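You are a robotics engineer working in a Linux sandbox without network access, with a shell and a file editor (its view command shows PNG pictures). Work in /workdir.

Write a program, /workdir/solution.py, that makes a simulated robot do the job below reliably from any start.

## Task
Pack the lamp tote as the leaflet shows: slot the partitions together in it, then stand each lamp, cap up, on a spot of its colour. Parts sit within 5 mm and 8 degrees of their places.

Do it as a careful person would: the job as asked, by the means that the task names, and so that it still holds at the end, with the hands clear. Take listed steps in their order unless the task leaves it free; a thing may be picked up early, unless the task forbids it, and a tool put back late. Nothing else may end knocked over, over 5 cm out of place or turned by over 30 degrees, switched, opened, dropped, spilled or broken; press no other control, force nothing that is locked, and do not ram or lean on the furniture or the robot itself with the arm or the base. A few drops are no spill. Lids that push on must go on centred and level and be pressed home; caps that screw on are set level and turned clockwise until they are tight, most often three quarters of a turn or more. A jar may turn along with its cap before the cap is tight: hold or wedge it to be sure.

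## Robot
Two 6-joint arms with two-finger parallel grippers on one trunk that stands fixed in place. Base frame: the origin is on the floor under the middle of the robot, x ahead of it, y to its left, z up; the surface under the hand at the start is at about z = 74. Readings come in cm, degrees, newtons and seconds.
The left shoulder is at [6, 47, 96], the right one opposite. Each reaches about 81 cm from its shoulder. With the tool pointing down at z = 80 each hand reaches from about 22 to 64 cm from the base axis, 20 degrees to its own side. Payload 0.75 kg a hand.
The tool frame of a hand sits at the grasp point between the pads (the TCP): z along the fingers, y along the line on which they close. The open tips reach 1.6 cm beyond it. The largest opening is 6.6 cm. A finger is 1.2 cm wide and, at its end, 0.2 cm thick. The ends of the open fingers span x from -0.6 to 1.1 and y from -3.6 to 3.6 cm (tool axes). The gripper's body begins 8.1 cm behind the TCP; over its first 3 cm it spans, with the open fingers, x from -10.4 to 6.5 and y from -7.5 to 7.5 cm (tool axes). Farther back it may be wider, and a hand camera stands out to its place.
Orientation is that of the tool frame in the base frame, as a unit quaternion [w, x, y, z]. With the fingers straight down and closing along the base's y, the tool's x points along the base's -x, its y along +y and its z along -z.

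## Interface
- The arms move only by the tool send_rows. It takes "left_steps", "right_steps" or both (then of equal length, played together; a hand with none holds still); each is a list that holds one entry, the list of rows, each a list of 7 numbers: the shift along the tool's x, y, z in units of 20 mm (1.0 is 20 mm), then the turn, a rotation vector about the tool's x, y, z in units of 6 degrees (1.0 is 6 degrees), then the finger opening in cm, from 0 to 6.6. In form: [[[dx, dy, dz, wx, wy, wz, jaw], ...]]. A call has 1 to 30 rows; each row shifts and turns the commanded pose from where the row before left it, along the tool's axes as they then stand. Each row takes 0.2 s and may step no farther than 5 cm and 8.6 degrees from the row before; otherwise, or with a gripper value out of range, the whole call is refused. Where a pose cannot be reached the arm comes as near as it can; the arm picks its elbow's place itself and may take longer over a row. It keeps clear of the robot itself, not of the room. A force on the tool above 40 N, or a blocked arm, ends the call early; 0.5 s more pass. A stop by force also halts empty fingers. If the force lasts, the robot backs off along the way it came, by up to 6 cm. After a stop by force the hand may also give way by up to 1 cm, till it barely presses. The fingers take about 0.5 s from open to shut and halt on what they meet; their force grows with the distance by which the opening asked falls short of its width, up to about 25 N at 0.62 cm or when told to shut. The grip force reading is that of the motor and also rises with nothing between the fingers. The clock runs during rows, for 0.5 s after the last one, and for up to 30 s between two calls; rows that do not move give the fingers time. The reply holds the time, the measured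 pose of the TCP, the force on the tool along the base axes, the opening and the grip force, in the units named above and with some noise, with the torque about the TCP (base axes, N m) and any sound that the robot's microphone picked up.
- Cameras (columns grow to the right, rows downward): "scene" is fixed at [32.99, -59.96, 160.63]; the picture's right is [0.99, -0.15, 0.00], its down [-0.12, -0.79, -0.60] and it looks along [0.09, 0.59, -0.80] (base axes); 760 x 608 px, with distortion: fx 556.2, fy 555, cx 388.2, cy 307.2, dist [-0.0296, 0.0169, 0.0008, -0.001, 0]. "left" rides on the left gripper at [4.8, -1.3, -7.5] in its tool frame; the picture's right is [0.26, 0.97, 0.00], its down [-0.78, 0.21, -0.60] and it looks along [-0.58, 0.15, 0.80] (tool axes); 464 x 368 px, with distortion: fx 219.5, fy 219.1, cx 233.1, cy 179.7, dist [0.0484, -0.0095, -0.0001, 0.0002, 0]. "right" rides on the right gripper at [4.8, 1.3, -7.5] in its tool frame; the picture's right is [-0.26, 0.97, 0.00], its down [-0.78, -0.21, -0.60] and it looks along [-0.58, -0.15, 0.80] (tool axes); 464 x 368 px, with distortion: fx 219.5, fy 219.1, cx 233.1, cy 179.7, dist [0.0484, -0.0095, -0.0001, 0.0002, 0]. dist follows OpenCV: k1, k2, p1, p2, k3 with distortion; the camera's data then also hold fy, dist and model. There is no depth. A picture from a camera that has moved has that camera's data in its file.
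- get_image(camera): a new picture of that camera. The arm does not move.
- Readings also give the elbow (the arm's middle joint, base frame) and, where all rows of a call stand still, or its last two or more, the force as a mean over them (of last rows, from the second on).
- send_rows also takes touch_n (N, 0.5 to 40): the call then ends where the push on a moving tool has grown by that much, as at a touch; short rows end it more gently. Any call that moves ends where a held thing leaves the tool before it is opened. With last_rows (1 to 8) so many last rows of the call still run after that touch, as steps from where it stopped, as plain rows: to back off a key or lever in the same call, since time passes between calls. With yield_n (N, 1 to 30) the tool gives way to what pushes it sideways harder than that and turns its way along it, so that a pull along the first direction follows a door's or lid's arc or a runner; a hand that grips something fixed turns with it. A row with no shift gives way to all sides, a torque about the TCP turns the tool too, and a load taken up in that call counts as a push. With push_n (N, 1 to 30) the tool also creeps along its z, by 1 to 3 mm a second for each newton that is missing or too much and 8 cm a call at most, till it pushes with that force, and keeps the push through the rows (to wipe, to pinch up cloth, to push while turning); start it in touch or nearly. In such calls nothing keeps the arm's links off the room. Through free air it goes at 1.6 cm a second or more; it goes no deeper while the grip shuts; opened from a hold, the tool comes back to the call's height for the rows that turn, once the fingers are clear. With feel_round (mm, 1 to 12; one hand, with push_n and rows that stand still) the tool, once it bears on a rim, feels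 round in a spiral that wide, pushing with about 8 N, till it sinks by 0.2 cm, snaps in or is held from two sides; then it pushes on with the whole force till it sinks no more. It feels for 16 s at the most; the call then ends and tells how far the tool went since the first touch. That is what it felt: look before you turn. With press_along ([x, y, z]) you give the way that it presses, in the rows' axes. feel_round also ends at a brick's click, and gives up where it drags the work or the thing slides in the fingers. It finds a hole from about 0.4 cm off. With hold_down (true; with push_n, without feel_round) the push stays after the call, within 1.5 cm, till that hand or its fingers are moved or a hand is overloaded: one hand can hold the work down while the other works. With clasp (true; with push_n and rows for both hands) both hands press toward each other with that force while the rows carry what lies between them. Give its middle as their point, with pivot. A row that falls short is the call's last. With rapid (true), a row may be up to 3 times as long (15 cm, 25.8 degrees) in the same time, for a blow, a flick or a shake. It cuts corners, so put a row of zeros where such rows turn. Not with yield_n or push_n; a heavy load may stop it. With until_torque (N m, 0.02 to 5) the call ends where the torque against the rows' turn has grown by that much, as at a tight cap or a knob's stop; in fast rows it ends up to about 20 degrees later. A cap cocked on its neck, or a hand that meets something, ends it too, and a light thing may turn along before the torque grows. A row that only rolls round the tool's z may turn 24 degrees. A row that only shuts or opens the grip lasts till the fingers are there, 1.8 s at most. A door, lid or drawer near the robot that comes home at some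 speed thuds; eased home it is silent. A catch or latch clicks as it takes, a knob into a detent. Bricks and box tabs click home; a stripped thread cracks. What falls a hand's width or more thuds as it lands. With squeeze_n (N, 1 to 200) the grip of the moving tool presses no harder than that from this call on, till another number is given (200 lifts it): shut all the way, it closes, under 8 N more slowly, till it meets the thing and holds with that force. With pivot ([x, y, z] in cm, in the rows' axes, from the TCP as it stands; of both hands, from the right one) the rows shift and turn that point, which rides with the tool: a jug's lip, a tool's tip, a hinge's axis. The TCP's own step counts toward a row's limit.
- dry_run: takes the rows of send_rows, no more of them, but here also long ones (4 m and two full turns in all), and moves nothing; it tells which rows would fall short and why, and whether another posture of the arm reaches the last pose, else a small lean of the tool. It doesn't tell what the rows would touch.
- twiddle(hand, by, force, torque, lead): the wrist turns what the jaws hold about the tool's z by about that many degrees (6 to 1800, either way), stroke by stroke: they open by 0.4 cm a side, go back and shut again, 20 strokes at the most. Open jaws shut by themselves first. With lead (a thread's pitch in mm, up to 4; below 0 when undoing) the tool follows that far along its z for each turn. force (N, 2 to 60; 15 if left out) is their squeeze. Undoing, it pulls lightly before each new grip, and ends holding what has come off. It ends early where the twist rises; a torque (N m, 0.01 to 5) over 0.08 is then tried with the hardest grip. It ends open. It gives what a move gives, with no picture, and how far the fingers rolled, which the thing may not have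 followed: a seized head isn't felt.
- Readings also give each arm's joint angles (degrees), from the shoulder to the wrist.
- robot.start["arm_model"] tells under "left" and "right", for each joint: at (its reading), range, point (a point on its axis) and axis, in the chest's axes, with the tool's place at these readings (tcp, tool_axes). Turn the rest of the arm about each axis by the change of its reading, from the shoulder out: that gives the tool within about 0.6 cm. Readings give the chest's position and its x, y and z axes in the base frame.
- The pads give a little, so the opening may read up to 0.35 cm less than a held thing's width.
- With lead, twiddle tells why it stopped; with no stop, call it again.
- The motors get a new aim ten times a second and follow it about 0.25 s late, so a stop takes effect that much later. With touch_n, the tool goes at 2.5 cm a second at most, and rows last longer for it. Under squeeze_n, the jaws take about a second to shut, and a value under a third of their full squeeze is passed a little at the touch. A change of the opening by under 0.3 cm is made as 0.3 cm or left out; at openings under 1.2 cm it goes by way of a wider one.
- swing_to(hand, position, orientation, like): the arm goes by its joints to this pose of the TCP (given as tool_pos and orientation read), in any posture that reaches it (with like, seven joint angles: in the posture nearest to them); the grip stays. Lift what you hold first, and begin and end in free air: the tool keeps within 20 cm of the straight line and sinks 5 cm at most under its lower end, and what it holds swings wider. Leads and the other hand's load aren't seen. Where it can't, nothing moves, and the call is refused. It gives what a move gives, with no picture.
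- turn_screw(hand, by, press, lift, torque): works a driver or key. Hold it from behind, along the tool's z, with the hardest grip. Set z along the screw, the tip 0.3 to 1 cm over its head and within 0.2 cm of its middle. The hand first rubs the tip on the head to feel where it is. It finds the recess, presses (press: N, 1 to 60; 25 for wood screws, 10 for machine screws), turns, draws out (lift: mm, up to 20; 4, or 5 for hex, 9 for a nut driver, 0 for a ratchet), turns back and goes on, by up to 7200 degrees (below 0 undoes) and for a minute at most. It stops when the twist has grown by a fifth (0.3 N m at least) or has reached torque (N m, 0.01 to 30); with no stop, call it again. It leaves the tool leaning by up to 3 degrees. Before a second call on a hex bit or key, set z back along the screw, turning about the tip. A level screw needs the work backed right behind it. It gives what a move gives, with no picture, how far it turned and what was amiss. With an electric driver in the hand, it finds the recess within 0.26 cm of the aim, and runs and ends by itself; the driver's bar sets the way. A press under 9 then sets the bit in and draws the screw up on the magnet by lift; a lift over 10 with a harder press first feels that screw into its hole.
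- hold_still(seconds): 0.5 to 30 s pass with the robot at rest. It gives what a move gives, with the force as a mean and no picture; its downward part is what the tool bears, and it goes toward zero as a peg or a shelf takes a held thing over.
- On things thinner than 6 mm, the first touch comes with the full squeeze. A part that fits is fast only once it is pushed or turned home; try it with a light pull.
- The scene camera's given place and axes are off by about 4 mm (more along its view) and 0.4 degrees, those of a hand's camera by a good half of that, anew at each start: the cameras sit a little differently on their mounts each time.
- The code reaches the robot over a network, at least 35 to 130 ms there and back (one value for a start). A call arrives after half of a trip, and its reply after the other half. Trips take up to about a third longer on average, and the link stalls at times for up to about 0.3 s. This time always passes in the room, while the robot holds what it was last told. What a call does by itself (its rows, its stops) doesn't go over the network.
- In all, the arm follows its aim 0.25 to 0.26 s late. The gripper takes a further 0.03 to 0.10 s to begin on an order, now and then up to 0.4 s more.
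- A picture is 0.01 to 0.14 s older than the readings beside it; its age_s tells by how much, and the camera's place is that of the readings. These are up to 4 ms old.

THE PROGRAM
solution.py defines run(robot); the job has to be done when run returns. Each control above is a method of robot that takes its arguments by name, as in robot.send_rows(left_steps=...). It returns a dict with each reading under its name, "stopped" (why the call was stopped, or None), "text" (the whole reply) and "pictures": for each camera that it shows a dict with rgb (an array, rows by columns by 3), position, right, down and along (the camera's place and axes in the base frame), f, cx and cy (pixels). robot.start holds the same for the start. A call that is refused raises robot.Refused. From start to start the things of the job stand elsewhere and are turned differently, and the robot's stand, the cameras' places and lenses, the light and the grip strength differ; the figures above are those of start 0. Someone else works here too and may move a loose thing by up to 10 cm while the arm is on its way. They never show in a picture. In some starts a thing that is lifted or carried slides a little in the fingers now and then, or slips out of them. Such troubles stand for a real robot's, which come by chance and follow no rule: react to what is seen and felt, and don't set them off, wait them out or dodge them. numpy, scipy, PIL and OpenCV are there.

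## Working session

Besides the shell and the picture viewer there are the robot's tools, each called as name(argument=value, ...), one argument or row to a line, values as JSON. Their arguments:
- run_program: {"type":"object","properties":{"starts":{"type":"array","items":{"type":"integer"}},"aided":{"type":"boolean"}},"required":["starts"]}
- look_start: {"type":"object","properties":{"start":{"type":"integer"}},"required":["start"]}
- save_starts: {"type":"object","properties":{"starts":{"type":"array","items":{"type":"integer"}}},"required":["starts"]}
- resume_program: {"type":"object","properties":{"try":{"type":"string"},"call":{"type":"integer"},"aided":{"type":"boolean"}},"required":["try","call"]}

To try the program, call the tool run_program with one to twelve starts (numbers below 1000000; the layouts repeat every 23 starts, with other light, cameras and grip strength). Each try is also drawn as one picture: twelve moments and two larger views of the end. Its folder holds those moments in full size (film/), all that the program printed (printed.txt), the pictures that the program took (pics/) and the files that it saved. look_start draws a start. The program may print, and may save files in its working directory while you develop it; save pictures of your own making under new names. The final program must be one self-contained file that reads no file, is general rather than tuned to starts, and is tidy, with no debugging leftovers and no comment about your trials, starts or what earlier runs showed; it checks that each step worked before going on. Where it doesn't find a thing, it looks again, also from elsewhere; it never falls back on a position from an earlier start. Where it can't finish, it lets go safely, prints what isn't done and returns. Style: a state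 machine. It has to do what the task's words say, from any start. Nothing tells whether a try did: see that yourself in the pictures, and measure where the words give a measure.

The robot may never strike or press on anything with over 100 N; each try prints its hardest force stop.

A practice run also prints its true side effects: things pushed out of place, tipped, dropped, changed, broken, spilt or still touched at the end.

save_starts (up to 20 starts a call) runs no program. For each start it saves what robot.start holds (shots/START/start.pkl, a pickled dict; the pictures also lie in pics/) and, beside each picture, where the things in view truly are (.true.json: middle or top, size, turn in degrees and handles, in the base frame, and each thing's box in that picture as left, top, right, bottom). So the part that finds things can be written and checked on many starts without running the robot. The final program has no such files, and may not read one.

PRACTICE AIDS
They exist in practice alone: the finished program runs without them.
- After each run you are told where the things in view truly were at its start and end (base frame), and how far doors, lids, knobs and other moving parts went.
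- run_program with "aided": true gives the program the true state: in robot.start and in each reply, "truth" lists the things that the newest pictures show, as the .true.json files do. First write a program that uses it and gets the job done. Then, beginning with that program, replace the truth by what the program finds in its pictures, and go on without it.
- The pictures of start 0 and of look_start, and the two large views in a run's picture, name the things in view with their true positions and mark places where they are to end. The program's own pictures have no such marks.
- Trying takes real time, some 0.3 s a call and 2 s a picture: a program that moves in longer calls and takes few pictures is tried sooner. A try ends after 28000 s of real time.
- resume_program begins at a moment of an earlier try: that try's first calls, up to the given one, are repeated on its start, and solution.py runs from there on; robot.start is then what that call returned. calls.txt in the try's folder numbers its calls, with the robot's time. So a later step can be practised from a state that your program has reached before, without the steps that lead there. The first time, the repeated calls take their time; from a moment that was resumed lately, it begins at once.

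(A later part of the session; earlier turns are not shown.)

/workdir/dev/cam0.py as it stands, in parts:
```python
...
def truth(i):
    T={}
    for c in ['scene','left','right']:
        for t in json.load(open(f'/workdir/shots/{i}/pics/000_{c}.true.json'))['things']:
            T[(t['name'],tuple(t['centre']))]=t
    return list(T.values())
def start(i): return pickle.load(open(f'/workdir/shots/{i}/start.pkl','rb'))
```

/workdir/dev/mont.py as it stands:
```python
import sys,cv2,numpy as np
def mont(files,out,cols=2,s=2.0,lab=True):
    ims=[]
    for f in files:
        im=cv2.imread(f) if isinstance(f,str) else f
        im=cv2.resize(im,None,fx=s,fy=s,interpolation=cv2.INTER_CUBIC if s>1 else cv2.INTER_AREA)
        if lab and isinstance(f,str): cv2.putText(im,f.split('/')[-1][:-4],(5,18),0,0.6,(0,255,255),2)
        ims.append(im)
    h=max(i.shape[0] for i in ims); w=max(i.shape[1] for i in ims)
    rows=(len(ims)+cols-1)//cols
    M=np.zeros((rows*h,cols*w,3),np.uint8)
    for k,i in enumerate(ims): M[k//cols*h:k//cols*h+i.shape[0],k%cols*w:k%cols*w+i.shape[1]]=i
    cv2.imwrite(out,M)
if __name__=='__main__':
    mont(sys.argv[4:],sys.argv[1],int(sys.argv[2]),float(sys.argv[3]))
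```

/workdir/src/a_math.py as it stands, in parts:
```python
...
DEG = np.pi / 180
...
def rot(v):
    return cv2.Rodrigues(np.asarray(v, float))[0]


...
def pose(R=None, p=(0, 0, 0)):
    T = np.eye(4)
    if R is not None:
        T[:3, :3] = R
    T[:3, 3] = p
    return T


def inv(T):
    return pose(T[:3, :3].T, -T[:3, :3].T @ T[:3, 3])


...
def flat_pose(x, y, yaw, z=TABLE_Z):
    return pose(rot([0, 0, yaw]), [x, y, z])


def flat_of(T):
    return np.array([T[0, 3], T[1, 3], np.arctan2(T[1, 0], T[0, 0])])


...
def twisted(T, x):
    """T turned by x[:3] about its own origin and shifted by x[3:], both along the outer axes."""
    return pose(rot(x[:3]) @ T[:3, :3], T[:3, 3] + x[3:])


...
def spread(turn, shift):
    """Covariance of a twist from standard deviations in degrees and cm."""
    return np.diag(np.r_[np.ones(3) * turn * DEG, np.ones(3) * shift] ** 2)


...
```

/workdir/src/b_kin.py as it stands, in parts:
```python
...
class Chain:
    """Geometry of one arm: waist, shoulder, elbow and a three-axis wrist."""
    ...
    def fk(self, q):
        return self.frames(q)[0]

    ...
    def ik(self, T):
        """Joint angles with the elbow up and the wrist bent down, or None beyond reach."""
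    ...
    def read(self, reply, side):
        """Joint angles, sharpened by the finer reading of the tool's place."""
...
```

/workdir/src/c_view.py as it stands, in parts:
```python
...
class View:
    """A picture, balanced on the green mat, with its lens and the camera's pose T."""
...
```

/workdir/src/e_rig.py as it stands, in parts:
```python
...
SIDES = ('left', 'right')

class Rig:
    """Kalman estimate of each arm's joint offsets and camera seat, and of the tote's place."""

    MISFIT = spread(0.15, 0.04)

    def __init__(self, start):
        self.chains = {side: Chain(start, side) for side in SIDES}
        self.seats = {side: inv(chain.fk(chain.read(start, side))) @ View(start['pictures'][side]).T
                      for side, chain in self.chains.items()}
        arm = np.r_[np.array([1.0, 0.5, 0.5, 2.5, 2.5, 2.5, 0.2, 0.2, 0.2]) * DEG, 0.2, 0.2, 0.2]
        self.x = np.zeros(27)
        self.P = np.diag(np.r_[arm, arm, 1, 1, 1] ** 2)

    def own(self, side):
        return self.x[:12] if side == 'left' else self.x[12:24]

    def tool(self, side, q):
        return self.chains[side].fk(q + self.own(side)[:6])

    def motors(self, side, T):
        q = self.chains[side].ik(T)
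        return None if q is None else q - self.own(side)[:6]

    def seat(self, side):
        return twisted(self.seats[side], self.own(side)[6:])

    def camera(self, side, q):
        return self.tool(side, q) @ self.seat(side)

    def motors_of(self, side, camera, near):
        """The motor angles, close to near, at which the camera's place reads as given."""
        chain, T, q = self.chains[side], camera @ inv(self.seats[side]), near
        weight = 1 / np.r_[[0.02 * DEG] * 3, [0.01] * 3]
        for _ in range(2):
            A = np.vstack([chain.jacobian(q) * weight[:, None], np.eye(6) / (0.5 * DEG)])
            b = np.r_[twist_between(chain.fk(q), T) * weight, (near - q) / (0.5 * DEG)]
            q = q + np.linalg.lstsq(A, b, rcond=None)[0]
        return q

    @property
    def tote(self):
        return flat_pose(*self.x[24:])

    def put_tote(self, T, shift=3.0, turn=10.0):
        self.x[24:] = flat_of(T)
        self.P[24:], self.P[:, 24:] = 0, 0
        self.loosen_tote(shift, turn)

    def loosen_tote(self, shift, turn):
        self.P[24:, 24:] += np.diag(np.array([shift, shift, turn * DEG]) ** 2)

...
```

```bash
cd /workdir; cat src/h_cell.py src/i_eyes.py dev/p1.py dev/lib.py dev/build.py dev/cam0.py
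```

```text
# ---------------------------------------------------------------- moving about

REACH = 59.7
OPEN = 6.6
# Hands and loads travel above this level, over the caps of all lamps wherever they may stand.
TRAVEL_Z = TABLE_Z + 9.0
STAND = box(np.eye(4), (-40, -62, 0), (18.8, 62, 83.4))


class Thing:
    """A body in the room.  Its pose is kept in the tote's frame once it is packed."""

    def __init__(self, shape, T):
        self.shape, self.T = shape, T
        self.packed = None


class Mover:
    """Plans and makes the arms' moves among the things that are known."""

    def __init__(self, robot):
        self.robot = robot
        self.rig = Rig(robot.start)
        self.arms = [Arm(robot, self.rig, side) for side in SIDES]
        self.things = []
        self.rng = np.random.default_rng(1)

    def other(self, arm):
        return self.arms[arm is self.arms[0]]

    def where(self, thing):
        for arm in self.arms:
            if arm.load is thing:
                return arm.T @ arm.hold
        if thing.shape is TOTE:
            return self.rig.tote
        return thing.T if thing.packed is None else self.rig.tote @ thing.packed

    def hand(self, arm, jaw=None):
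        """The balls of the gripper and of its load, in the tool's frame."""
        balls = hand_balls(arm.width if jaw is None else jaw)
        return balls if arm.load is None else np.vstack([balls, moved_balls(arm.hold, arm.load.shape.balls())])

    def balls(self, arm, q, hand):
        return arm_balls(arm.chain, self.rig.tool(arm.side, q), q, hand)

    def space(self, arm, level=TABLE_Z, without=(), alone=False):
        boxes, posts, other = [STAND], [], self.other(arm)
        for thing in self.things:
            if thing not in without and all(thing is not a.load for a in self.arms):
                (posts if thing.shape.round else boxes).extend(thing.shape.boxes(self.where(thing)))
        balls = () if alone else self.balls(other, other.q, self.hand(other)) + [0, 0, 0, 1.0]
        return Space(level, boxes, posts, balls)

    def gap(self, arm, space, path, hand):
        return min(space.gaps(np.vstack([self.balls(arm, q, hand) for q in path[k:k + 8]])).min()
                   for k in range(0, len(path), 8))

    def solve(self, arm, T):
        """Motor angles for the tool pose, or None if they come near a limit of the arm."""
        q = self.rig.motors(arm.side, T)
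        if q is None or q[4] < 14 * DEG or self.stretch(arm, T) > REACH:
            return None
        return q if ((q > arm.chain.low + 5 * DEG) & (q < arm.chain.high - 5 * DEG)).all() else None

    def stretch(self, arm, T):
        return np.linalg.norm(T[:3, 3] - arm.chain.hand * T[:3, 2] - arm.chain.shoulder)

    def drawn_in(self, arm, T, reach=REACH - 0.3):
        """T, shifted level toward the shoulder as far as it takes to be in reach."""
        w = T[:3, 3] - arm.chain.hand * T[:3, 2] - arm.chain.shoulder
        far = np.hypot(w[0], w[1]) - np.sqrt(max(reach ** 2 - w[2] ** 2, 1.0))
        return shifted(T, -max(far, 0) * unit(w * [1, 1, 0]))

    def column(self, arm, T, hand, straight):
        """Motor angles from T up to the travel level, the first stretch plumb; None if beyond the arm."""
        rise = max(TRAVEL_Z + 0.6 - (apply(T, hand[:, :3])[:, 2] - hand[:, 3]).min(), straight)
        heights = np.linspace(0, rise, int(np.ceil(rise / 1.0)) + 1)
        poses = [shifted(T, h * UP) for h in heights]
        path = [self.solve(arm, P if h <= straight else self.drawn_in(arm, P, REACH - 0.05))
                for h, P in zip(heights, poses)]
        if any(q is None for q in path) or abs(np.diff(path, axis=0)).max(initial=0) > 10 * DEG:
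            return None
        return path

    def line(self, arm, a, b, step):
        """Motor angles from a (left out) to b, so close that no part of the hand steps farther."""
        A, B = arm.chain.fk(a), arm.chain.fk(b)
        span = max(np.linalg.norm(B[:3, 3] - A[:3, 3]), abs(b - a) @ [30, 25, 20, 10, 12, 12])
        n = max(1, int(np.ceil(span / step)))
        return [a + (b - a) * (k + 1) / n for k in range(n)]

    def detours(self, arm, q):
        """Postures above q, and nearer to the shoulder, that a route may pass through."""
        T, out = self.rig.tool(arm.side, q), [q]
        for rise, reach in ((2.5, 59), (7, 56), (12, 48), (14, 38)):
            via = self.solve(arm, self.drawn_in(arm, shifted(T, rise * UP), reach))
            if via is not None and abs(via - q).max() < 100 * DEG:
                out.append(via)
        return out

    def route(self, arm, goal, start=None):
        """Corners of a free way to the motor angles goal above the travel level, or None."""
        start = arm.q if start is None else start
        hand, space = self.hand(arm), self.space(arm, TRAVEL_Z)
        need = [min(1.5, self.gap(arm, space, [q], hand) - 0.15) for q in (start, goal)]

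        def free(a, b):
            path = self.line(arm, a, b, 2.5)
            least = min(need[0] if a is start else 1.5, need[1] if b is goal else 1.5)
            return self.gap(arm, space, path, hand) >= least

        ups = [a for a in self.detours(arm, start) if a is start or free(start, a)]
        downs = [b for b in self.detours(arm, goal) if b is goal or free(b, goal)]
        pairs = sorted(itertools.product(range(len(ups)), range(len(downs))), key=sum)
        for i, j in pairs:
            if free(ups[i], downs[j]):
                return [ups[i]] * (i > 0) + [downs[j]] * (j > 0) + [goal]
        for _ in range(60):
            a, b = ups[self.rng.integers(len(ups))], downs[self.rng.integers(len(downs))]
            via = (a + b) / 2 + self.rng.normal(size=6) * [20, 15, 15, 15, 15, 30] * DEG - [0, 0.3, 0, 0, 0, 0]
            if self.solve(arm, self.rig.tool(arm.side, via)) is not None and via[4] > 14 * DEG \
                    and free(a, via) and free(via, b):
                return [a] * (a is not start) + [via] + [b] * (b is not goal) + [goal]
        return None

    def travel(self, arm, goal):
        corners = self.route(arm, goal)
        if corners is None and self.other(arm).load is None:
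            self.park(self.other(arm))
            corners = self.route(arm, goal)
        if corners is None:
            raise Trouble('no free way for the %s arm' % arm.side)
        self.run(arm, corners)

    def run(self, arm, corners):
        path, last = [], arm.q
        for q in corners:
            path += self.line(arm, last, q, 4.0 if arm.load is None else 3.0)
            last = q
        ease = [(arm.q * 2 + path[0]) / 3] + path[:-1]
        if not arm.follow(ease + [(ease[-1] + path[-1] * 2) / 3, path[-1]]):
            raise Trouble('the %s arm was stopped on its way' % arm.side)

    def park(self, arm):
        side = np.sign(arm.chain.shoulder[1])
        goal = self.solve(arm, pose(tool_axes(0, 0), [34, 50 * side, 102]))
        corners = self.route(arm, goal)
        if corners is not None:
            self.run(arm, corners)

    def vantages(self, arm, target, distances, cost, keep_out=(), aim=13 * DEG):
        """Free postures with the target in clear sight, cheapest first.

        cost rates the direction of sight and the distance; keep_out lists further balls to avoid.
        """
        seat = self.rig.seat(arm.side)
        ray = seat[:3, :3] @ [0, -np.sin(aim), np.cos(aim)]
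        away = target - arm.chain.shoulder
        options = []
        for turn, tilt, roll, distance in itertools.product(
                (-50, -25, 0, 25, 50), (-20, 0, 20, 40, 55), (-90, -45, 0, 45, 90), distances):
            R = tool_axes(np.arctan2(away[1], away[0]) + turn * DEG, tilt * DEG) @ turn_z(roll * DEG)
            sight = R @ ray
            T = pose(R, target - distance * sight - R @ seat[:3, 3])
            q = self.solve(arm, T) if T[2, 3] > TRAVEL_Z + 2 else None
            if q is not None:
                options.append((cost(sight, distance) + 0.15 * np.linalg.norm(q - arm.q), q))
        hand, space = self.hand(arm), self.space(arm, TRAVEL_Z - 1.0)
        space.balls = np.vstack([space.balls, np.reshape(keep_out, (-1, 4))])
        for _, q in sorted(options, key=lambda option: option[0]):
            eye = self.rig.camera(arm.side, q)[:3, 3]
            beam = np.c_[eye + (target - eye) * np.linspace(0, 0.7, 10)[:, None], np.linspace(0, 1.5, 10)]
            if self.gap(arm, space, [q], hand) > 1.5 and Space(0, balls=space.balls).gaps(beam).min() > 0:
                yield q


# ---------------------------------------------------------------- looking

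class Looker(Mover):
    """Finds the things in the cameras' pictures and keeps track of them."""

    def __init__(self, robot):
        super().__init__(robot)
        self.gains = {}
        self.tote = Thing(TOTE, None)

    def snap(self, arm):
        picture = self.robot.get_image(camera=arm.side)['pictures'][arm.side]
        view = View(picture, self.gains.get(arm.side))
        self.gains[arm.side] = view.gain
        view.side, view.q = arm.side, self.rig.motors_of(arm.side, view.T, arm.q)
        arm.q, other = view.q, self.other(arm)
        view.T = self.rig.camera(arm.side, view.q)
        view.block_fingers(arm.T, arm.width, 5)
        view.block_fingers(other.T, other.width, 3)
        view.block_balls(self.balls(other, other.q, hand_balls(other.width))[28:])
        return view

    def screens(self, without=()):
        """Boxes that hide what lies behind them."""
        return [b for thing in self.things if thing not in without for b in thing.shape.boxes(self.where(thing))]

    def track_tote(self, view, rough=False):
        """Fit the tote near its known place and learn from it; tell whether it was there."""
        def expected():
            return self.rig.tote_in(view)

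        guess, cov = self.rig.tote, self.rig.doubt(expected)
        if rough:
            places = flat_of(guess) + grid(np.arange(-6, 6, 0.5), np.arange(-6, 6, 0.5), np.arange(-10, 11, 2.5) * DEG)
            guess = (propose([view], TOTE.marks(), places, 1, 3) or [(guess, 0)])[0][0]
            cov = spread(3, np.array([0.6, 0.6, 1.2]))
        fit = Fit([view], TOTE, guess, cov, self.screens([self.tote]))
        if fit.share < 0.65 or fit.hits < 40:
            return False
        self.rig.learn(expected, fit)
        view.T = self.rig.camera(view.side, view.q)
        return True


import pickle,time
np.set_printoptions(precision=3,suppress=True,linewidth=200)
def tp(t): return flat_pose(t['centre'][0],t['centre'][1],t['yaw']*DEG)
class Blk:
    round=False
    def __init__(s,lo,hi): s.lo,s.hi=lo,hi
    def boxes(s,T): return [box(T,s.lo,s.hi)]
def run(robot):
    J=Looker(robot); V=[]; rig=J.rig
    tr=robot.start['truth']
    g=lambda n:[t for t in tr if n in t['name']]
    rig.put_tote(tp(g('tote')[0])); J.things.append(J.tote)
    lg=tp(g('long')[0])
    J.things.append(Thing(Blk((66,-40,74),(100,40,130)),np.eye(4)))
    def snap(arm,tag):
        v=J.snap(arm); v.tag=tag; v.jaw=arm.width; V.append(v); return v
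    for arm in J.arms[::-1]:
        J.park(J.other(arm))
        for n in range(7):
            tgt=rig.tote[:3,3]+[0,0,2]
            cand=list(itertools.islice(J.vantages(arm,tgt,(27,) if n==0 else (19,25),(lambda s,d:s[2]) if n==0 else (lambda s,d:J.rng.random()*3+5*(s[2]>-.6))),25))
            def gain(q):
                H=rig.slopes(lambda: rig.camera(arm.side,q)@inv(C0)@T0 if False else C0@inv(rig.camera(arm.side,q))@rig.tote)
                return np.linalg.slogdet(np.eye(6)+np.linalg.inv(rig.MISFIT)@H@rig.P@H.T)[1]
            sc=[]
            for q in cand:
                C0=rig.camera(arm.side,q); sc.append(gain(q))
            q=cand[int(np.argmax(sc))] if n else cand[0]
            J.travel(arm,q)
            print(arm.side,n,'gain %.1f'%max(sc),q/DEG,'miss',(q-arm.q)/DEG)
            v=snap(arm,'cal'); print('   ',J.track_tote(v,n<2),rig.x[24:],np.sqrt(np.diag(rig.P))[(12 if arm.side=='right' else 0):][[0,1,2,3,4,5,9,10,11]]/np.r_[[DEG]*6,1,1,1])
    print(rig.x)
    L,R=J.arms
    def view(arm,tgt,d,cost,tag):
        q=next(J.vantages(arm,np.array(tgt,float),d,cost),None)
        if q is None: print('none',tag); return
        J.travel(arm,q); T=rig.tool(arm.side,q); e0=arm.error(T)
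        n=[0]; f=arm.follow
        def cnt(*a,**k):
            r=f(*a,**k); n[0]+=1; print('      ',np.round(arm.error(T)[3:],2),np.round(arm.error(T)[:3]/DEG,2)); return r
        arm.follow=cnt; arm.settle(T); arm.follow=f
        print(tag,e0[3:],n[0],arm.error(T)[3:],arm.error(T)[:3]/DEG); snap(arm,tag)
    def toward(az,el): 
        w=heading(az*DEG)*np.cos(el*DEG)-UP*np.sin(el*DEG)
        return lambda s,d:-8*s@w+d*.03
    lamps=g('lamp')
    for arm,sg in ((L,1),(R,-1)):
        J.park(J.other(arm))
        ls=sorted([t for t in lamps if t['centre'][1]*sg>10],key=lambda t:-t['centre'][0])
        for t in ls[:3]:
            c=np.array(t['centre']); a=np.degrees(np.arctan2(c[1]-47*sg,c[0]-6))
            view(arm,c,(16,19,22,26),toward(a,20),'lamp'); view(arm,c,(19,22),toward(a,65),'lamp')
        for x in (-8,0,8):
            view(arm,apply(lg,[x,0,3]),(16,19,22,26),toward(-20*sg,40),'long')
        view(arm,apply(lg,[0,0,3]),(16,19,22,26),toward(-90*sg,50),'long')
    sh=np.mean([t['centre'] for t in g('short')],0)
    for az in (90,45,0,-45): view(R,sh,(16,19,22,26),toward(az,40),'rack')
    view(R,sh,(19,22,26),toward(0,90),'rack')
    for v in V: v.T=rig.camera(v.side,v.q); v._kinds=None; v.rgb=v.rgb.astype(np.float16); v.tool=rig.tool(v.side,v.q)
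    sc=robot.get_image(camera='scene')
    pickle.dump(dict(V=[v.__dict__ for v in V],x=rig.x,P=rig.P,start=robot.start,scene=sc),open('log.pkl','wb'))
import pickle,glob,sys,json,time
sys.path.insert(0,'/workdir/dev')
from mont import mont
for _f in sorted(glob.glob('/workdir/src/*.py')): exec(compile(open(_f).read(),_f,'exec'))
np.set_printoptions(precision=3,suppress=True,linewidth=200)
def draw(view,items,s=2,boxes=(),blocked=True,gamma=0.75):
    im=(255*np.clip(view.rgb[:,:,::-1]/255,0,1)**gamma).astype(np.uint8)
    im=cv2.resize(im,None,fx=s,fy=s,interpolation=cv2.INTER_CUBIC)
    if blocked:
        cs,_=cv2.findContours(cv2.resize(view.blocked,None,fx=s,fy=s,interpolation=cv2.INTER_NEAREST),cv2.RETR_LIST,cv2.CHAIN_APPROX_NONE)
        cv2.drawContours(im,cs,-1,(255,200,0),1)
    for shape,T in items:
        p=Probe(view,shape,T,boxes,3)
        if not p.n: continue
        o,c=p.matches(1.1)
        for uv,a,b in zip(p.uv,o,c):
            cv2.circle(im,tuple(np.rint(((uv+.5)*s-.5)*16).astype(int).tolist()),int(8*s),(255,0,255) if (b>.2 and abs(a)<1) else (0,255,255),-1,cv2.LINE_AA,4)
    return im
def loadV(d):
    out=[]
    for x in d:
        v=View.__new__(View); v.__dict__=dict(x); v.rgb=v.rgb.astype(np.float32); out.append(v)
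    return out
def tp(t): return flat_pose(t['centre'][0],t['centre'][1],t['yaw']*DEG)
def rect(v,o,ex,ey,xr,yr,s=40,step=1):
    X,Y=np.meshgrid(np.arange(xr[0],xr[1],1/s),np.arange(yr[1],yr[0],-1/s))
    uv=v.project(np.array(o)+X[...,None]*ex+Y[...,None]*ey).astype(np.float32)
    im=cv2.remap((255*np.clip(v.rgb[:,:,::-1]/255,0,1)**.75).astype(np.uint8),uv,None,cv2.INTER_CUBIC)
    for x in np.arange(np.ceil(xr[0]),xr[1],step):
        for y in np.arange(np.ceil(yr[0]),yr[1],step):
            cv2.circle(im,(int(round((x-xr[0])*s)),int(round((yr[1]-y)*s))),2 if x==0 or y==0 else 1,(255,0,255) if x%5==0 or y%5==0 else (0,255,255),-1)
    return im
import sys,glob
s=''.join(open(f).read() for f in sorted(glob.glob('/workdir/src/*.py')))
for f in sys.argv[1:]: s+='\n\n'+open(f).read()
open('/workdir/solution.py','w').write(s.rstrip()+'\n')
compile(s,'solution.py','exec')
import numpy as np,cv2,json,pickle
class Cam:
    def __init__(s,p):
        s.rgb=p['rgb']; s.p=np.array(p['position'],float)
        R=np.array([p['right'],p['down'],p['along']],float).T
        u,_,v=np.linalg.svd(R); s.R=u@v
        s.K=np.array([[p['f'],0,p['cx']],[0,p.get('fy',p['f']),p['cy']],[0,0,1.]]); s.d=np.array(p['dist'],float)
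    def proj(s,P,R=None,p=None):
        R=s.R if R is None else R; p=s.p if p is None else p
        c=(np.asarray(P,float)-p)@R
        x=c[...,0]/c[...,2]; y=c[...,1]/c[...,2]; r=x*x+y*y
        k1,k2,p1,p2,k3=s.d; g=1+r*(k1+r*(k2+r*k3))
        return np.stack([s.K[0,0]*(x*g+2*p1*x*y+p2*(r+2*x*x))+s.K[0,2], s.K[1,1]*(y*g+p1*(r+2*y*y)+2*p2*x*y)+s.K[1,2]],-1)
def truth(i):
    T={}
    for c in ['scene','left','right']:
        for t in json.load(open(f'/workdir/shots/{i}/pics/000_{c}.true.json'))['things']:
            T[(t['name'],tuple(t['centre']))]=t
    return list(T.values())
def start(i): return pickle.load(open(f'/workdir/shots/{i}/start.pkl','rb'))
```

View /workdir/start0/pics/000_scene.png

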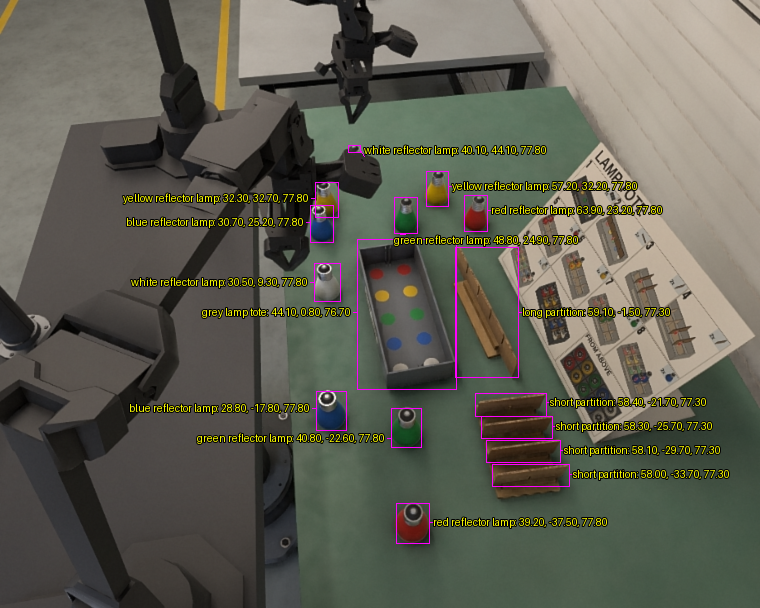

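```bash
cd /workdir; cat tmp/cal1.py; cat tmp/reach.py; python -c "
import sys; sys.path.insert(0,'dev')
from cam0 import *
for t in truth(0): print(t)
" | cut -c1-260
```

```text
import sys; sys.path.insert(0,'/workdir/dev')
from lib import *
import os
D=pickle.load(open('runs/006_start0/log.pkl','rb')); rig=Rig(D['start']); rig.x=D['x'].copy()
Ts=pickle.load(open('tmp/poses6.pkl','rb'))
if not os.path.exists('tmp/C1.pkl'):
    V=loadV(D['V'])
    for v in V: v.blocked[:]=0; v.block_fingers(v.tool,v.jaw,5)
    L=pickle.load(open(f'runs/004_start0/log.pkl','rb'))
    for t,r in L:
        if t=='go': h=r['cmd'][0]; qr=rig.chains[h].read(r,h)
        if t=='img' and h in r['pictures']:
            v=View(r['pictures'][h]); v.side=h; v.q=rig.motors_of(h,v.T,qr); v.T=rig.camera(h,v.q); v.block_fingers(rig.tool(h,v.q),6.6,6); v.tag='004'; V.append(v)
    shapes=[TOTE]+[Group([(h,np.eye(4))]+[(h.plate,s) for s in h.seats]) for h in HOLDERS]+[LEAFLET]+[l for l in LAMPS for _ in (0,1)]
    items=list(zip(shapes,Ts)); X=[]
    for i,(s,T) in enumerate(items):
        if i==3: continue
        B=[b for j,(s2,T2) in enumerate(items) if j!=i for b in s2.boxes(T2)]
        for k,v in enumerate(V):
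            if np.linalg.norm(v.T[:3,3]-T[:3,3])>36: continue
            f=Fit([v],s,T,spread(np.array([.4,.4,1]),np.array([.3,.3,.2])),B)
            if f.hits<30 or f.share<.65: continue
            X.append(dict(i=i,k=k,h=v.side,q=v.q,rel=inv(v.T)@f.T,info=f.info,pull=f.pull,tag=v.tag))
    pickle.dump(X,open('tmp/C1.pkl','wb'))
X=pickle.load(open('tmp/C1.pkl','rb')); print(len(X))
from scipy.optimize import least_squares
def torques(ch,q):
    T,e,w,ax=ch.frames(q)
    ms=[((ch.shoulder+e)/2,0.8,1),((e+w)/2,0.8,2),(w+T[:3,2]*7+T[:3,0]*-1.,0.9,5)]
    piv=[ch.shoulder,ch.shoulder,e,w,w,w]
    return np.array([sum(m*np.cross(p-piv[j],-UP)@ax[j] for p,m,l in ms if l>=j)*0.098 for j in range(6)])
for x in X:
    x['c']=rig.chains[x['h']]; x['tq']=torques(x['c'],x['q'])
    I=x['info']+1e-6*np.eye(6); x['d']=np.linalg.solve(I+np.diag([30,30,30,.3,.3,.3]),x['pull'])
    x['R']=np.linalg.cholesky(np.linalg.inv(np.linalg.inv(I)+spread(.15,.04))).T
    x['rel']=x['rel']
import copy
tqm=np.mean([x['tq'] for x in X],0)
for mode in ('base','flex','scale','tilt','shift','len','sin','zoom','tilt shift','flex len zoom'):
    on=lambda k,v:np.array(v,float)*(1 if k in mode else 1e-6)
    sig=np.r_[np.array([1.5,1,1,3,3,3])*DEG,[.25*DEG]*3,[.2]*3,on('flex',[1*DEG]*6),on('scale',[.02]*6),on('tilt',[.5*DEG]*2),on('shift',[.3]*3),on('len',[.3]*2),on('zoom',[.01]),on('sin',[.3*DEG]*12)]
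    act=np.flatnonzero(sig>1e-5); N=len(act); n=len(Ts)*3
    def par(p,h):
        a=np.zeros(len(sig)); a[act]=(p[n:n+N] if h=='left' else p[n+N:])*sig[act]; return a
    def errs(p):
        A={h:par(p,h) for h in SIDES}; out=[]; cams={}
        TT=[flat_pose(*(flat_of(T)+p[3*i:3*i+3]*[1,1,DEG])) for i,T in enumerate(Ts)]
        for x in X:
            a=A[x['h']]
            if x['k'] not in cams:
                c=copy.copy(x['c']); c.upper+=a[29]; c.fore+=a[30]
                T=c.fk(x['q']+a[:6]+a[12:18]*(x['tq']-tqm)+a[18:24]*x['q']+a[32:38]*np.sin(2*x['q'])+a[38:44]*np.cos(2*x['q'])); s=c.shoulder
                cams[x['k']]=pose(rot([a[24],a[25],0]),s+a[26:29])@pose(None,-s)@T@twisted(rig.seats[x['h']],a[6:12])
            rel=x['rel'].copy(); rel[:3,3]*=1+a[31]
            out.append(twist_between(TT[x['i']],cams[x['k']]@rel)+x['d'])
        return out
    def res(p): return np.r_[np.concatenate([x['R']@e for x,e in zip(X,errs(p))]),p[n:],p[:n]/3]
    class r: pass
    p=np.zeros(n+2*N); p[n:n+12]=rig.x[:12]/sig[:12]; p[n+N:n+N+12]=rig.x[12:24]/sig[:12]
    for it in range(2):
        r0=res(p); Jm=np.array([(res(p+1e-4*e)-r0)/1e-4 for e in np.eye(len(p))]).T; dp=np.zeros(len(p))
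        for _ in range(6):
            w=np.ones(len(r0)); w[:6*len(X)]=1/(1+((r0+Jm@dp)[:6*len(X)]/2.5)**2)
            dp=-np.linalg.solve(Jm.T@(Jm*w[:,None]),Jm.T@(w*r0))
        p=p+dp
    r.x=p; r.cost=(6.25*np.log(1+(res(p)/2.5)**2)).sum()/2
    E=np.array(errs(p))
    if mode in('base','tilt shift'):
        for h in SIDES:
            for tg in ('004','cal','long','rack','lamp'):
                e=np.array([np.linalg.solve(x['info']+np.diag([1e5,1e5,1e4,4,4,400]),x['info']@e)[3:] for x,e in zip(X,E) if x['h']==h and x['tag']==tg]); 
                if len(e): print('      ',h,tg,len(e),e.mean(0),e.std(0))
    print(mode,'cost %.0f'%(2*r.cost),'tote',flat_of(Ts[0])/[1,1,DEG]+r.x[:3])
    for h in SIDES:
        a=par(r.x,h); u=np.r_[[DEG]*9,1,1,1,[DEG]*6,[1]*6,DEG,DEG,[1]*6,[DEG]*12]
        print('   ',h,(a/u)[act])
import sys; sys.path.insert(0,'/workdir/dev')
from cam0 import *
S={'L':np.array([6,47,96.]),'R':np.array([6,-47,96.])}
LIM=59.5
def need(h,p,d=None,lean=0):
    # smallest tilt along horizontal direction d (None = radial)
    rad=np.array(p[:2])-S[h][:2]; rad/=np.linalg.norm(rad)
    if d is None: d=rad
    d=np.array(d[:2]); 
    if d@rad<0: d=-d
    n=np.array([-d[1],d[0]]); n*=np.sign(n@rad+1e-9)
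    for t in range(0,70):
        z=np.r_[d*np.sin(np.radians(t)),-np.cos(np.radians(t))]
        l=np.radians(lean); z=np.r_[z[:2]+n*(-z[2])*np.sin(l),z[2]*np.cos(l)]
        if np.linalg.norm(np.array(p)-20*z-S[h])<LIM: return t
    return 99
for i in range(23):
    T=truth(i); tote=[t for t in T if 'tote' in t['name']][0]; lg=[t for t in T if 'long' in t['name']][0]
    def ax(t): a=np.radians(t['yaw']); return np.array([np.cos(a),np.sin(a),0])
    c=np.array(tote['centre']); e=ax(tote); n=np.cross([0,0,1],e); c[2]=0
    o=f'{i:2d} long '
    for h in 'LR':
        sg=1 if h=='L' else -1
        le=ax(lg)*np.sign(ax(lg)[1])*sg; te=e*np.sign(e[1])*sg; lc=np.array(lg['centre']); lc[2]=0
        o+=h+' '+' '.join(f"{need(h,lc+le*s+[0,0,79],le)}/{need(h,c+te*s+[0,0,81],te)}" for s in (5.7,11.4))+f" ({need(h,lc+le*11.4+[0,0,79],le,10)}) "
    nx=n*np.sign(n[0])
    o+='| slots '
    for h in 'LR': o+=h+' '+','.join(str(need(h,c+e*s-nx*3+[0,0,80],nx)) for s in (-8.55,-2.85,2.85,8.55))+' '
    o+='| rack R '+','.join(str(need('R',np.array(t['centre'])*[1,1,0]-ax(t)*3+[0,0,79],ax(t))) for t in T if 'short' in t['name'])
    print(o)
    o='     '
    for k,col in enumerate(['red','yellow','green','blue','white']):
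        o+=col[0]+': '
        for t in T:
            if t['name'].startswith(col): 
                p=np.array(t['centre']); p[2]=81; o+=f"{need('L',p)}/{need('R',p)} "
        o+='-> '+' '.join(f"{need('L',c+e*(k-2)*5.7+nx*s+[0,0,83])}/{need('R',c+e*(k-2)*5.7+nx*s+[0,0,83])}" for s in (-2.85,2.85))+' | '
    print(o.replace('99','x'))
{'name': 'grey lamp tote', 'centre': [44.1, 0.8, 76.7], 'size': [29.1, 12.0, 5.4], 'yaw': -87.0, 'tilt': 0, 'foot_top_z': [74.0, 79.4], 'box': [216, 85, 392, 203]}
{'name': 'long partition', 'centre': [59.1, -1.5, 77.3], 'size': [28.0, 0.3, 5.0], 'yaw': -82.0, 'tilt': 0, 'foot_top_z': [74.8, 79.8], 'box': [241, 189, 343, 239]}
{'name': 'short partition', 'centre': [58.4, -21.7, 77.3], 'size': [11.0, 0.3, 5.0], 'yaw': -1.0, 'tilt': 0, 'foot_top_z': [74.8, 79.8], 'box': [204, 206, 221, 252]}
{'name': 'short partition', 'centre': [58.3, -25.7, 77.3], 'size': [11.0, 0.3, 5.0], 'yaw': -1.0, 'tilt': 0, 'foot_top_z': [74.8, 79.8], 'box': [186, 209, 206, 255]}
{'name': 'short partition', 'centre': [58.1, -29.7, 77.3], 'size': [11.0, 0.3, 5.0], 'yaw': -1.0, 'tilt': 0, 'foot_top_z': [74.8, 79.8], 'box': [169, 213, 191, 259]}
{'name': 'short partition', 'centre': [58.0, -33.7, 77.3], 'size': [11.0, 0.3, 5.0], 'yaw': -1.0, 'tilt': 0, 'foot_top_z': [74.8, 79.8], 'box': [153, 217, 177, 262]}
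{'name': 'red reflector lamp', 'centre': [63.9, 23.2, 77.8], 'size': [5.0, 5.0, 7.7], 'yaw': -118.0, 'tilt': 0, 'foot_top_z': [74.0, 81.7], 'box': [417, 202, 438, 215]}
{'name': 'red reflector lamp', 'centre': [39.2, -37.5, 77.8], 'size': [5.0, 5.0, 7.7], 'yaw': 31.0, 'tilt': 0, 'foot_top_z': [74.0, 81.7], 'box': [95, 164, 118, 179]}
{'name': 'yellow reflector lamp', 'centre': [32.3, 32.7, 77.8], 'size': [5.0, 5.0, 7.7], 'yaw': -89.0, 'tilt': 0, 'foot_top_z': [74.0, 81.7]}
{'name': 'yellow reflector lamp', 'centre': [57.2, 32.2, 77.8], 'size': [5.0, 5.0, 7.7], 'yaw': 77.0, 'tilt': 0, 'foot_top_z': [74.0, 81.7]}
{'name': 'green reflector lamp', 'centre': [40.8, -22.6, 77.8], 'size': [5.0, 5.0, 7.7], 'yaw': -12.0, 'tilt': 0, 'foot_top_z': [74.0, 81.7], 'box': [167, 151, 193, 185]}
{'name': 'green reflector lamp', 'centre': [48.8, 24.9, 77.8], 'size': [5.0, 5.0, 7.7], 'yaw': -42.0, 'tilt': 0, 'foot_top_z': [74.0, 81.7]}
{'name': 'blue reflector lamp', 'centre': [30.7, 25.2, 77.8], 'size': [5.0, 5.0, 7.7], 'yaw': 18.0, 'tilt': 0, 'foot_top_z': [74.0, 81.7], 'box': [432, -9, 476, 36]}
{'name': 'blue reflector lamp', 'centre': [28.8, -17.8, 77.8], 'size': [5.0, 5.0, 7.7], 'yaw': 33.0, 'tilt': 0, 'foot_top_z': [74.0, 81.7], 'box': [159, 80, 192, 116]}
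{'name': 'white reflector lamp', 'centre': [40.1, 44.1, 77.8], 'size': [5.0, 5.0, 7.7], 'yaw': 73.0, 'tilt': 0, 'foot_top_z': [74.0, 81.7]}
{'name': 'white reflector lamp', 'centre': [30.5, 9.3, 77.8], 'size': [5.0, 5.0, 7.7], 'yaw': -66.0, 'tilt': 0, 'foot_top_z': [74.0, 81.7], 'box': [321, 34, 370, 72]}
```

```bash
cd /workdir; python - <<'E'
import re
s=open('src/e_rig.py').read()
a=s.index('class Rig'); b=s.index('    def motors_of')
s=s[:a]+'''class Rig:
    """Kalman estimate of the tote's place and of each arm's errors.

    Those of an arm are six joint offsets, a twist of its camera and a twist of its mount.
    """

    MISFIT = spread(0.15, 0.04)

    def __init__(self, start):
        self.chains = {side: Chain(start, side) for side in SIDES}
        self.seats = {side: inv(chain.fk(chain.read(start, side))) @ View(start['pictures'][side]).T
                      for side, chain in self.chains.items()}
        arm = np.r_[np.array([1.0, 0.5, 0.5, 2.5, 2.5, 2.5]) * DEG, [0.2 * DEG] * 3, [0.2] * 3,
                    [0.15 * DEG] * 3, [0.2] * 3]
        self.P = np.diag(np.r_[1, 1, 1, arm, arm] ** 2)
        self.x = np.zeros(len(self.P))

    def errors(self, side):
        return self.x[3:].reshape(2, 3, 6)[SIDES.index(side)]

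    def mount(self, side):
        twist, shoulder = self.errors(side)[2], self.chains[side].shoulder
        R = rot(twist[:3])
        return pose(R, shoulder - R @ shoulder + twist[3:])

    def tool(self, side, q):
        return self.mount(side) @ self.chains[side].fk(q + self.errors(side)[0])

    def motors(self, side, T):
        q = self.chains[side].ik(inv(self.mount(side)) @ T)
        return None if q is None else q - self.errors(side)[0]

    def seat(self, side):
        return twisted(self.seats[side], self.errors(side)[1])

    def camera(self, side, q):
        return self.tool(side, q) @ self.seat(side)

'''+s[b:]
s=s.replace('flat_pose(*self.x[24:])','flat_pose(*self.x[:3])').replace('self.x[24:] = flat_of(T)','self.x[:3] = flat_of(T)').replace('self.P[24:], self.P[:, 24:] = 0, 0','self.P[:3], self.P[:, :3] = 0, 0').replace('self.P[24:, 24:] +=','self.P[:3, :3] +=')
open('src/e_rig.py','w').write(s)
E
python - <<'E'
import sys; sys.path.insert(0,'/workdir/dev')
from lib import *
import cam0
for i in (0,5,9,20):
    s=cam0.start(i); print(i,s['chest position'],s['pictures']['scene']['position'],s['pictures']['scene']['rgb'].shape, s['left_tool_pos'],s['right_tool_pos'])
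print(np.array(s['arm_model']['left']['range']))
print([k for k in s])
E
cat runs/007_start0/calls.txt | head -30; ls runs/007_start0
```

```text
0 [-0.01, 0.0, 95.98] [ 32.99 -59.96 160.63] (608, 760, 3) [39.0, 30.37, 101.13] [27.76, -8.42, 107.12]
5 [0.03, 0.0, 96.0] [ 11.23 -29.44 178.75] (608, 760, 3) [33.09, 12.56, 100.65] [26.94, -10.8, 106.39]
9 [-0.0, -0.0, 96.0] [-22.01 -87.76 188.87] (608, 760, 3) [36.74, 19.99, 99.04] [34.9, -68.59, 95.63]
20 [0.01, 0.01, 95.99] [ 12.23 -81.29 139.33] (608, 760, 3) [39.14, 14.67, 96.08] [32.05, -15.09, 101.69]
[[-175.  175.]
 [-104.   70.]
 [   0.    0.]
 [   2.  178.]
 [-175.  175.]
 [-105.  126.]
 [-175.  175.]]
['stopped', 'text', 'clock', 'left_tool_pos', 'left_orientation', 'left_contact_force', 'left_wrist_torque', 'left_gripper_width', 'left_finger_force', 'left_joint angles', 'left_elbow', 'right_tool_pos', 'right_orientation', 'right_contact_force', 'right_wrist_torque', 'right_gripper_width', 'right_finger_force', 'right_joint angles', 'right_elbow', 'chest position', 'chest axes', 'pictures', 'arm_model']
1 0.8 s swing_to
2 3.7 s send_rows
3 4.5 s swing_to
4 7.3 s send_rows
5 8.0 s send_rows
6 8.9 s send_rows
7 9.6 s send_rows
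8 10.4 s send_rows
9 11.1 s send_rows
10 11.9 s send_rows
11 12.6 s send_rows
12 13.4 s send_rows
13 14.1 s send_rows
14 14.9 s send_rows
15 15.6 s send_rows
16 16.4 s send_rows
17 17.1 s send_rows
18 17.9 s send_rows
19 18.6 s send_rows
20 19.4 s send_rows
21 20.1 s send_rows
22 21.0 s send_rows
23 21.7 s send_rows
24 22.5 s send_rows
25 23.2 s send_rows
26 24.0 s send_rows
27 24.8 s send_rows
28 25.5 s send_rows
29 26.4 s send_rows
30 27.1 s send_rows
calls.txt
film
film.png
log.pkl
pics
printed.txt
solution.py
```

```bash
cd /workdir; python - <<'E'
import sys; sys.path.insert(0,'/workdir/dev')
from lib import *
import cam0
ims=[cam0.start(i)['pictures']['scene']['rgb'][:,:,::-1].copy() for i in (1,5,9,12,17,20)]
mont(ims,'tmp/a.png',3,0.75)
E
```

```text
(no output)
```

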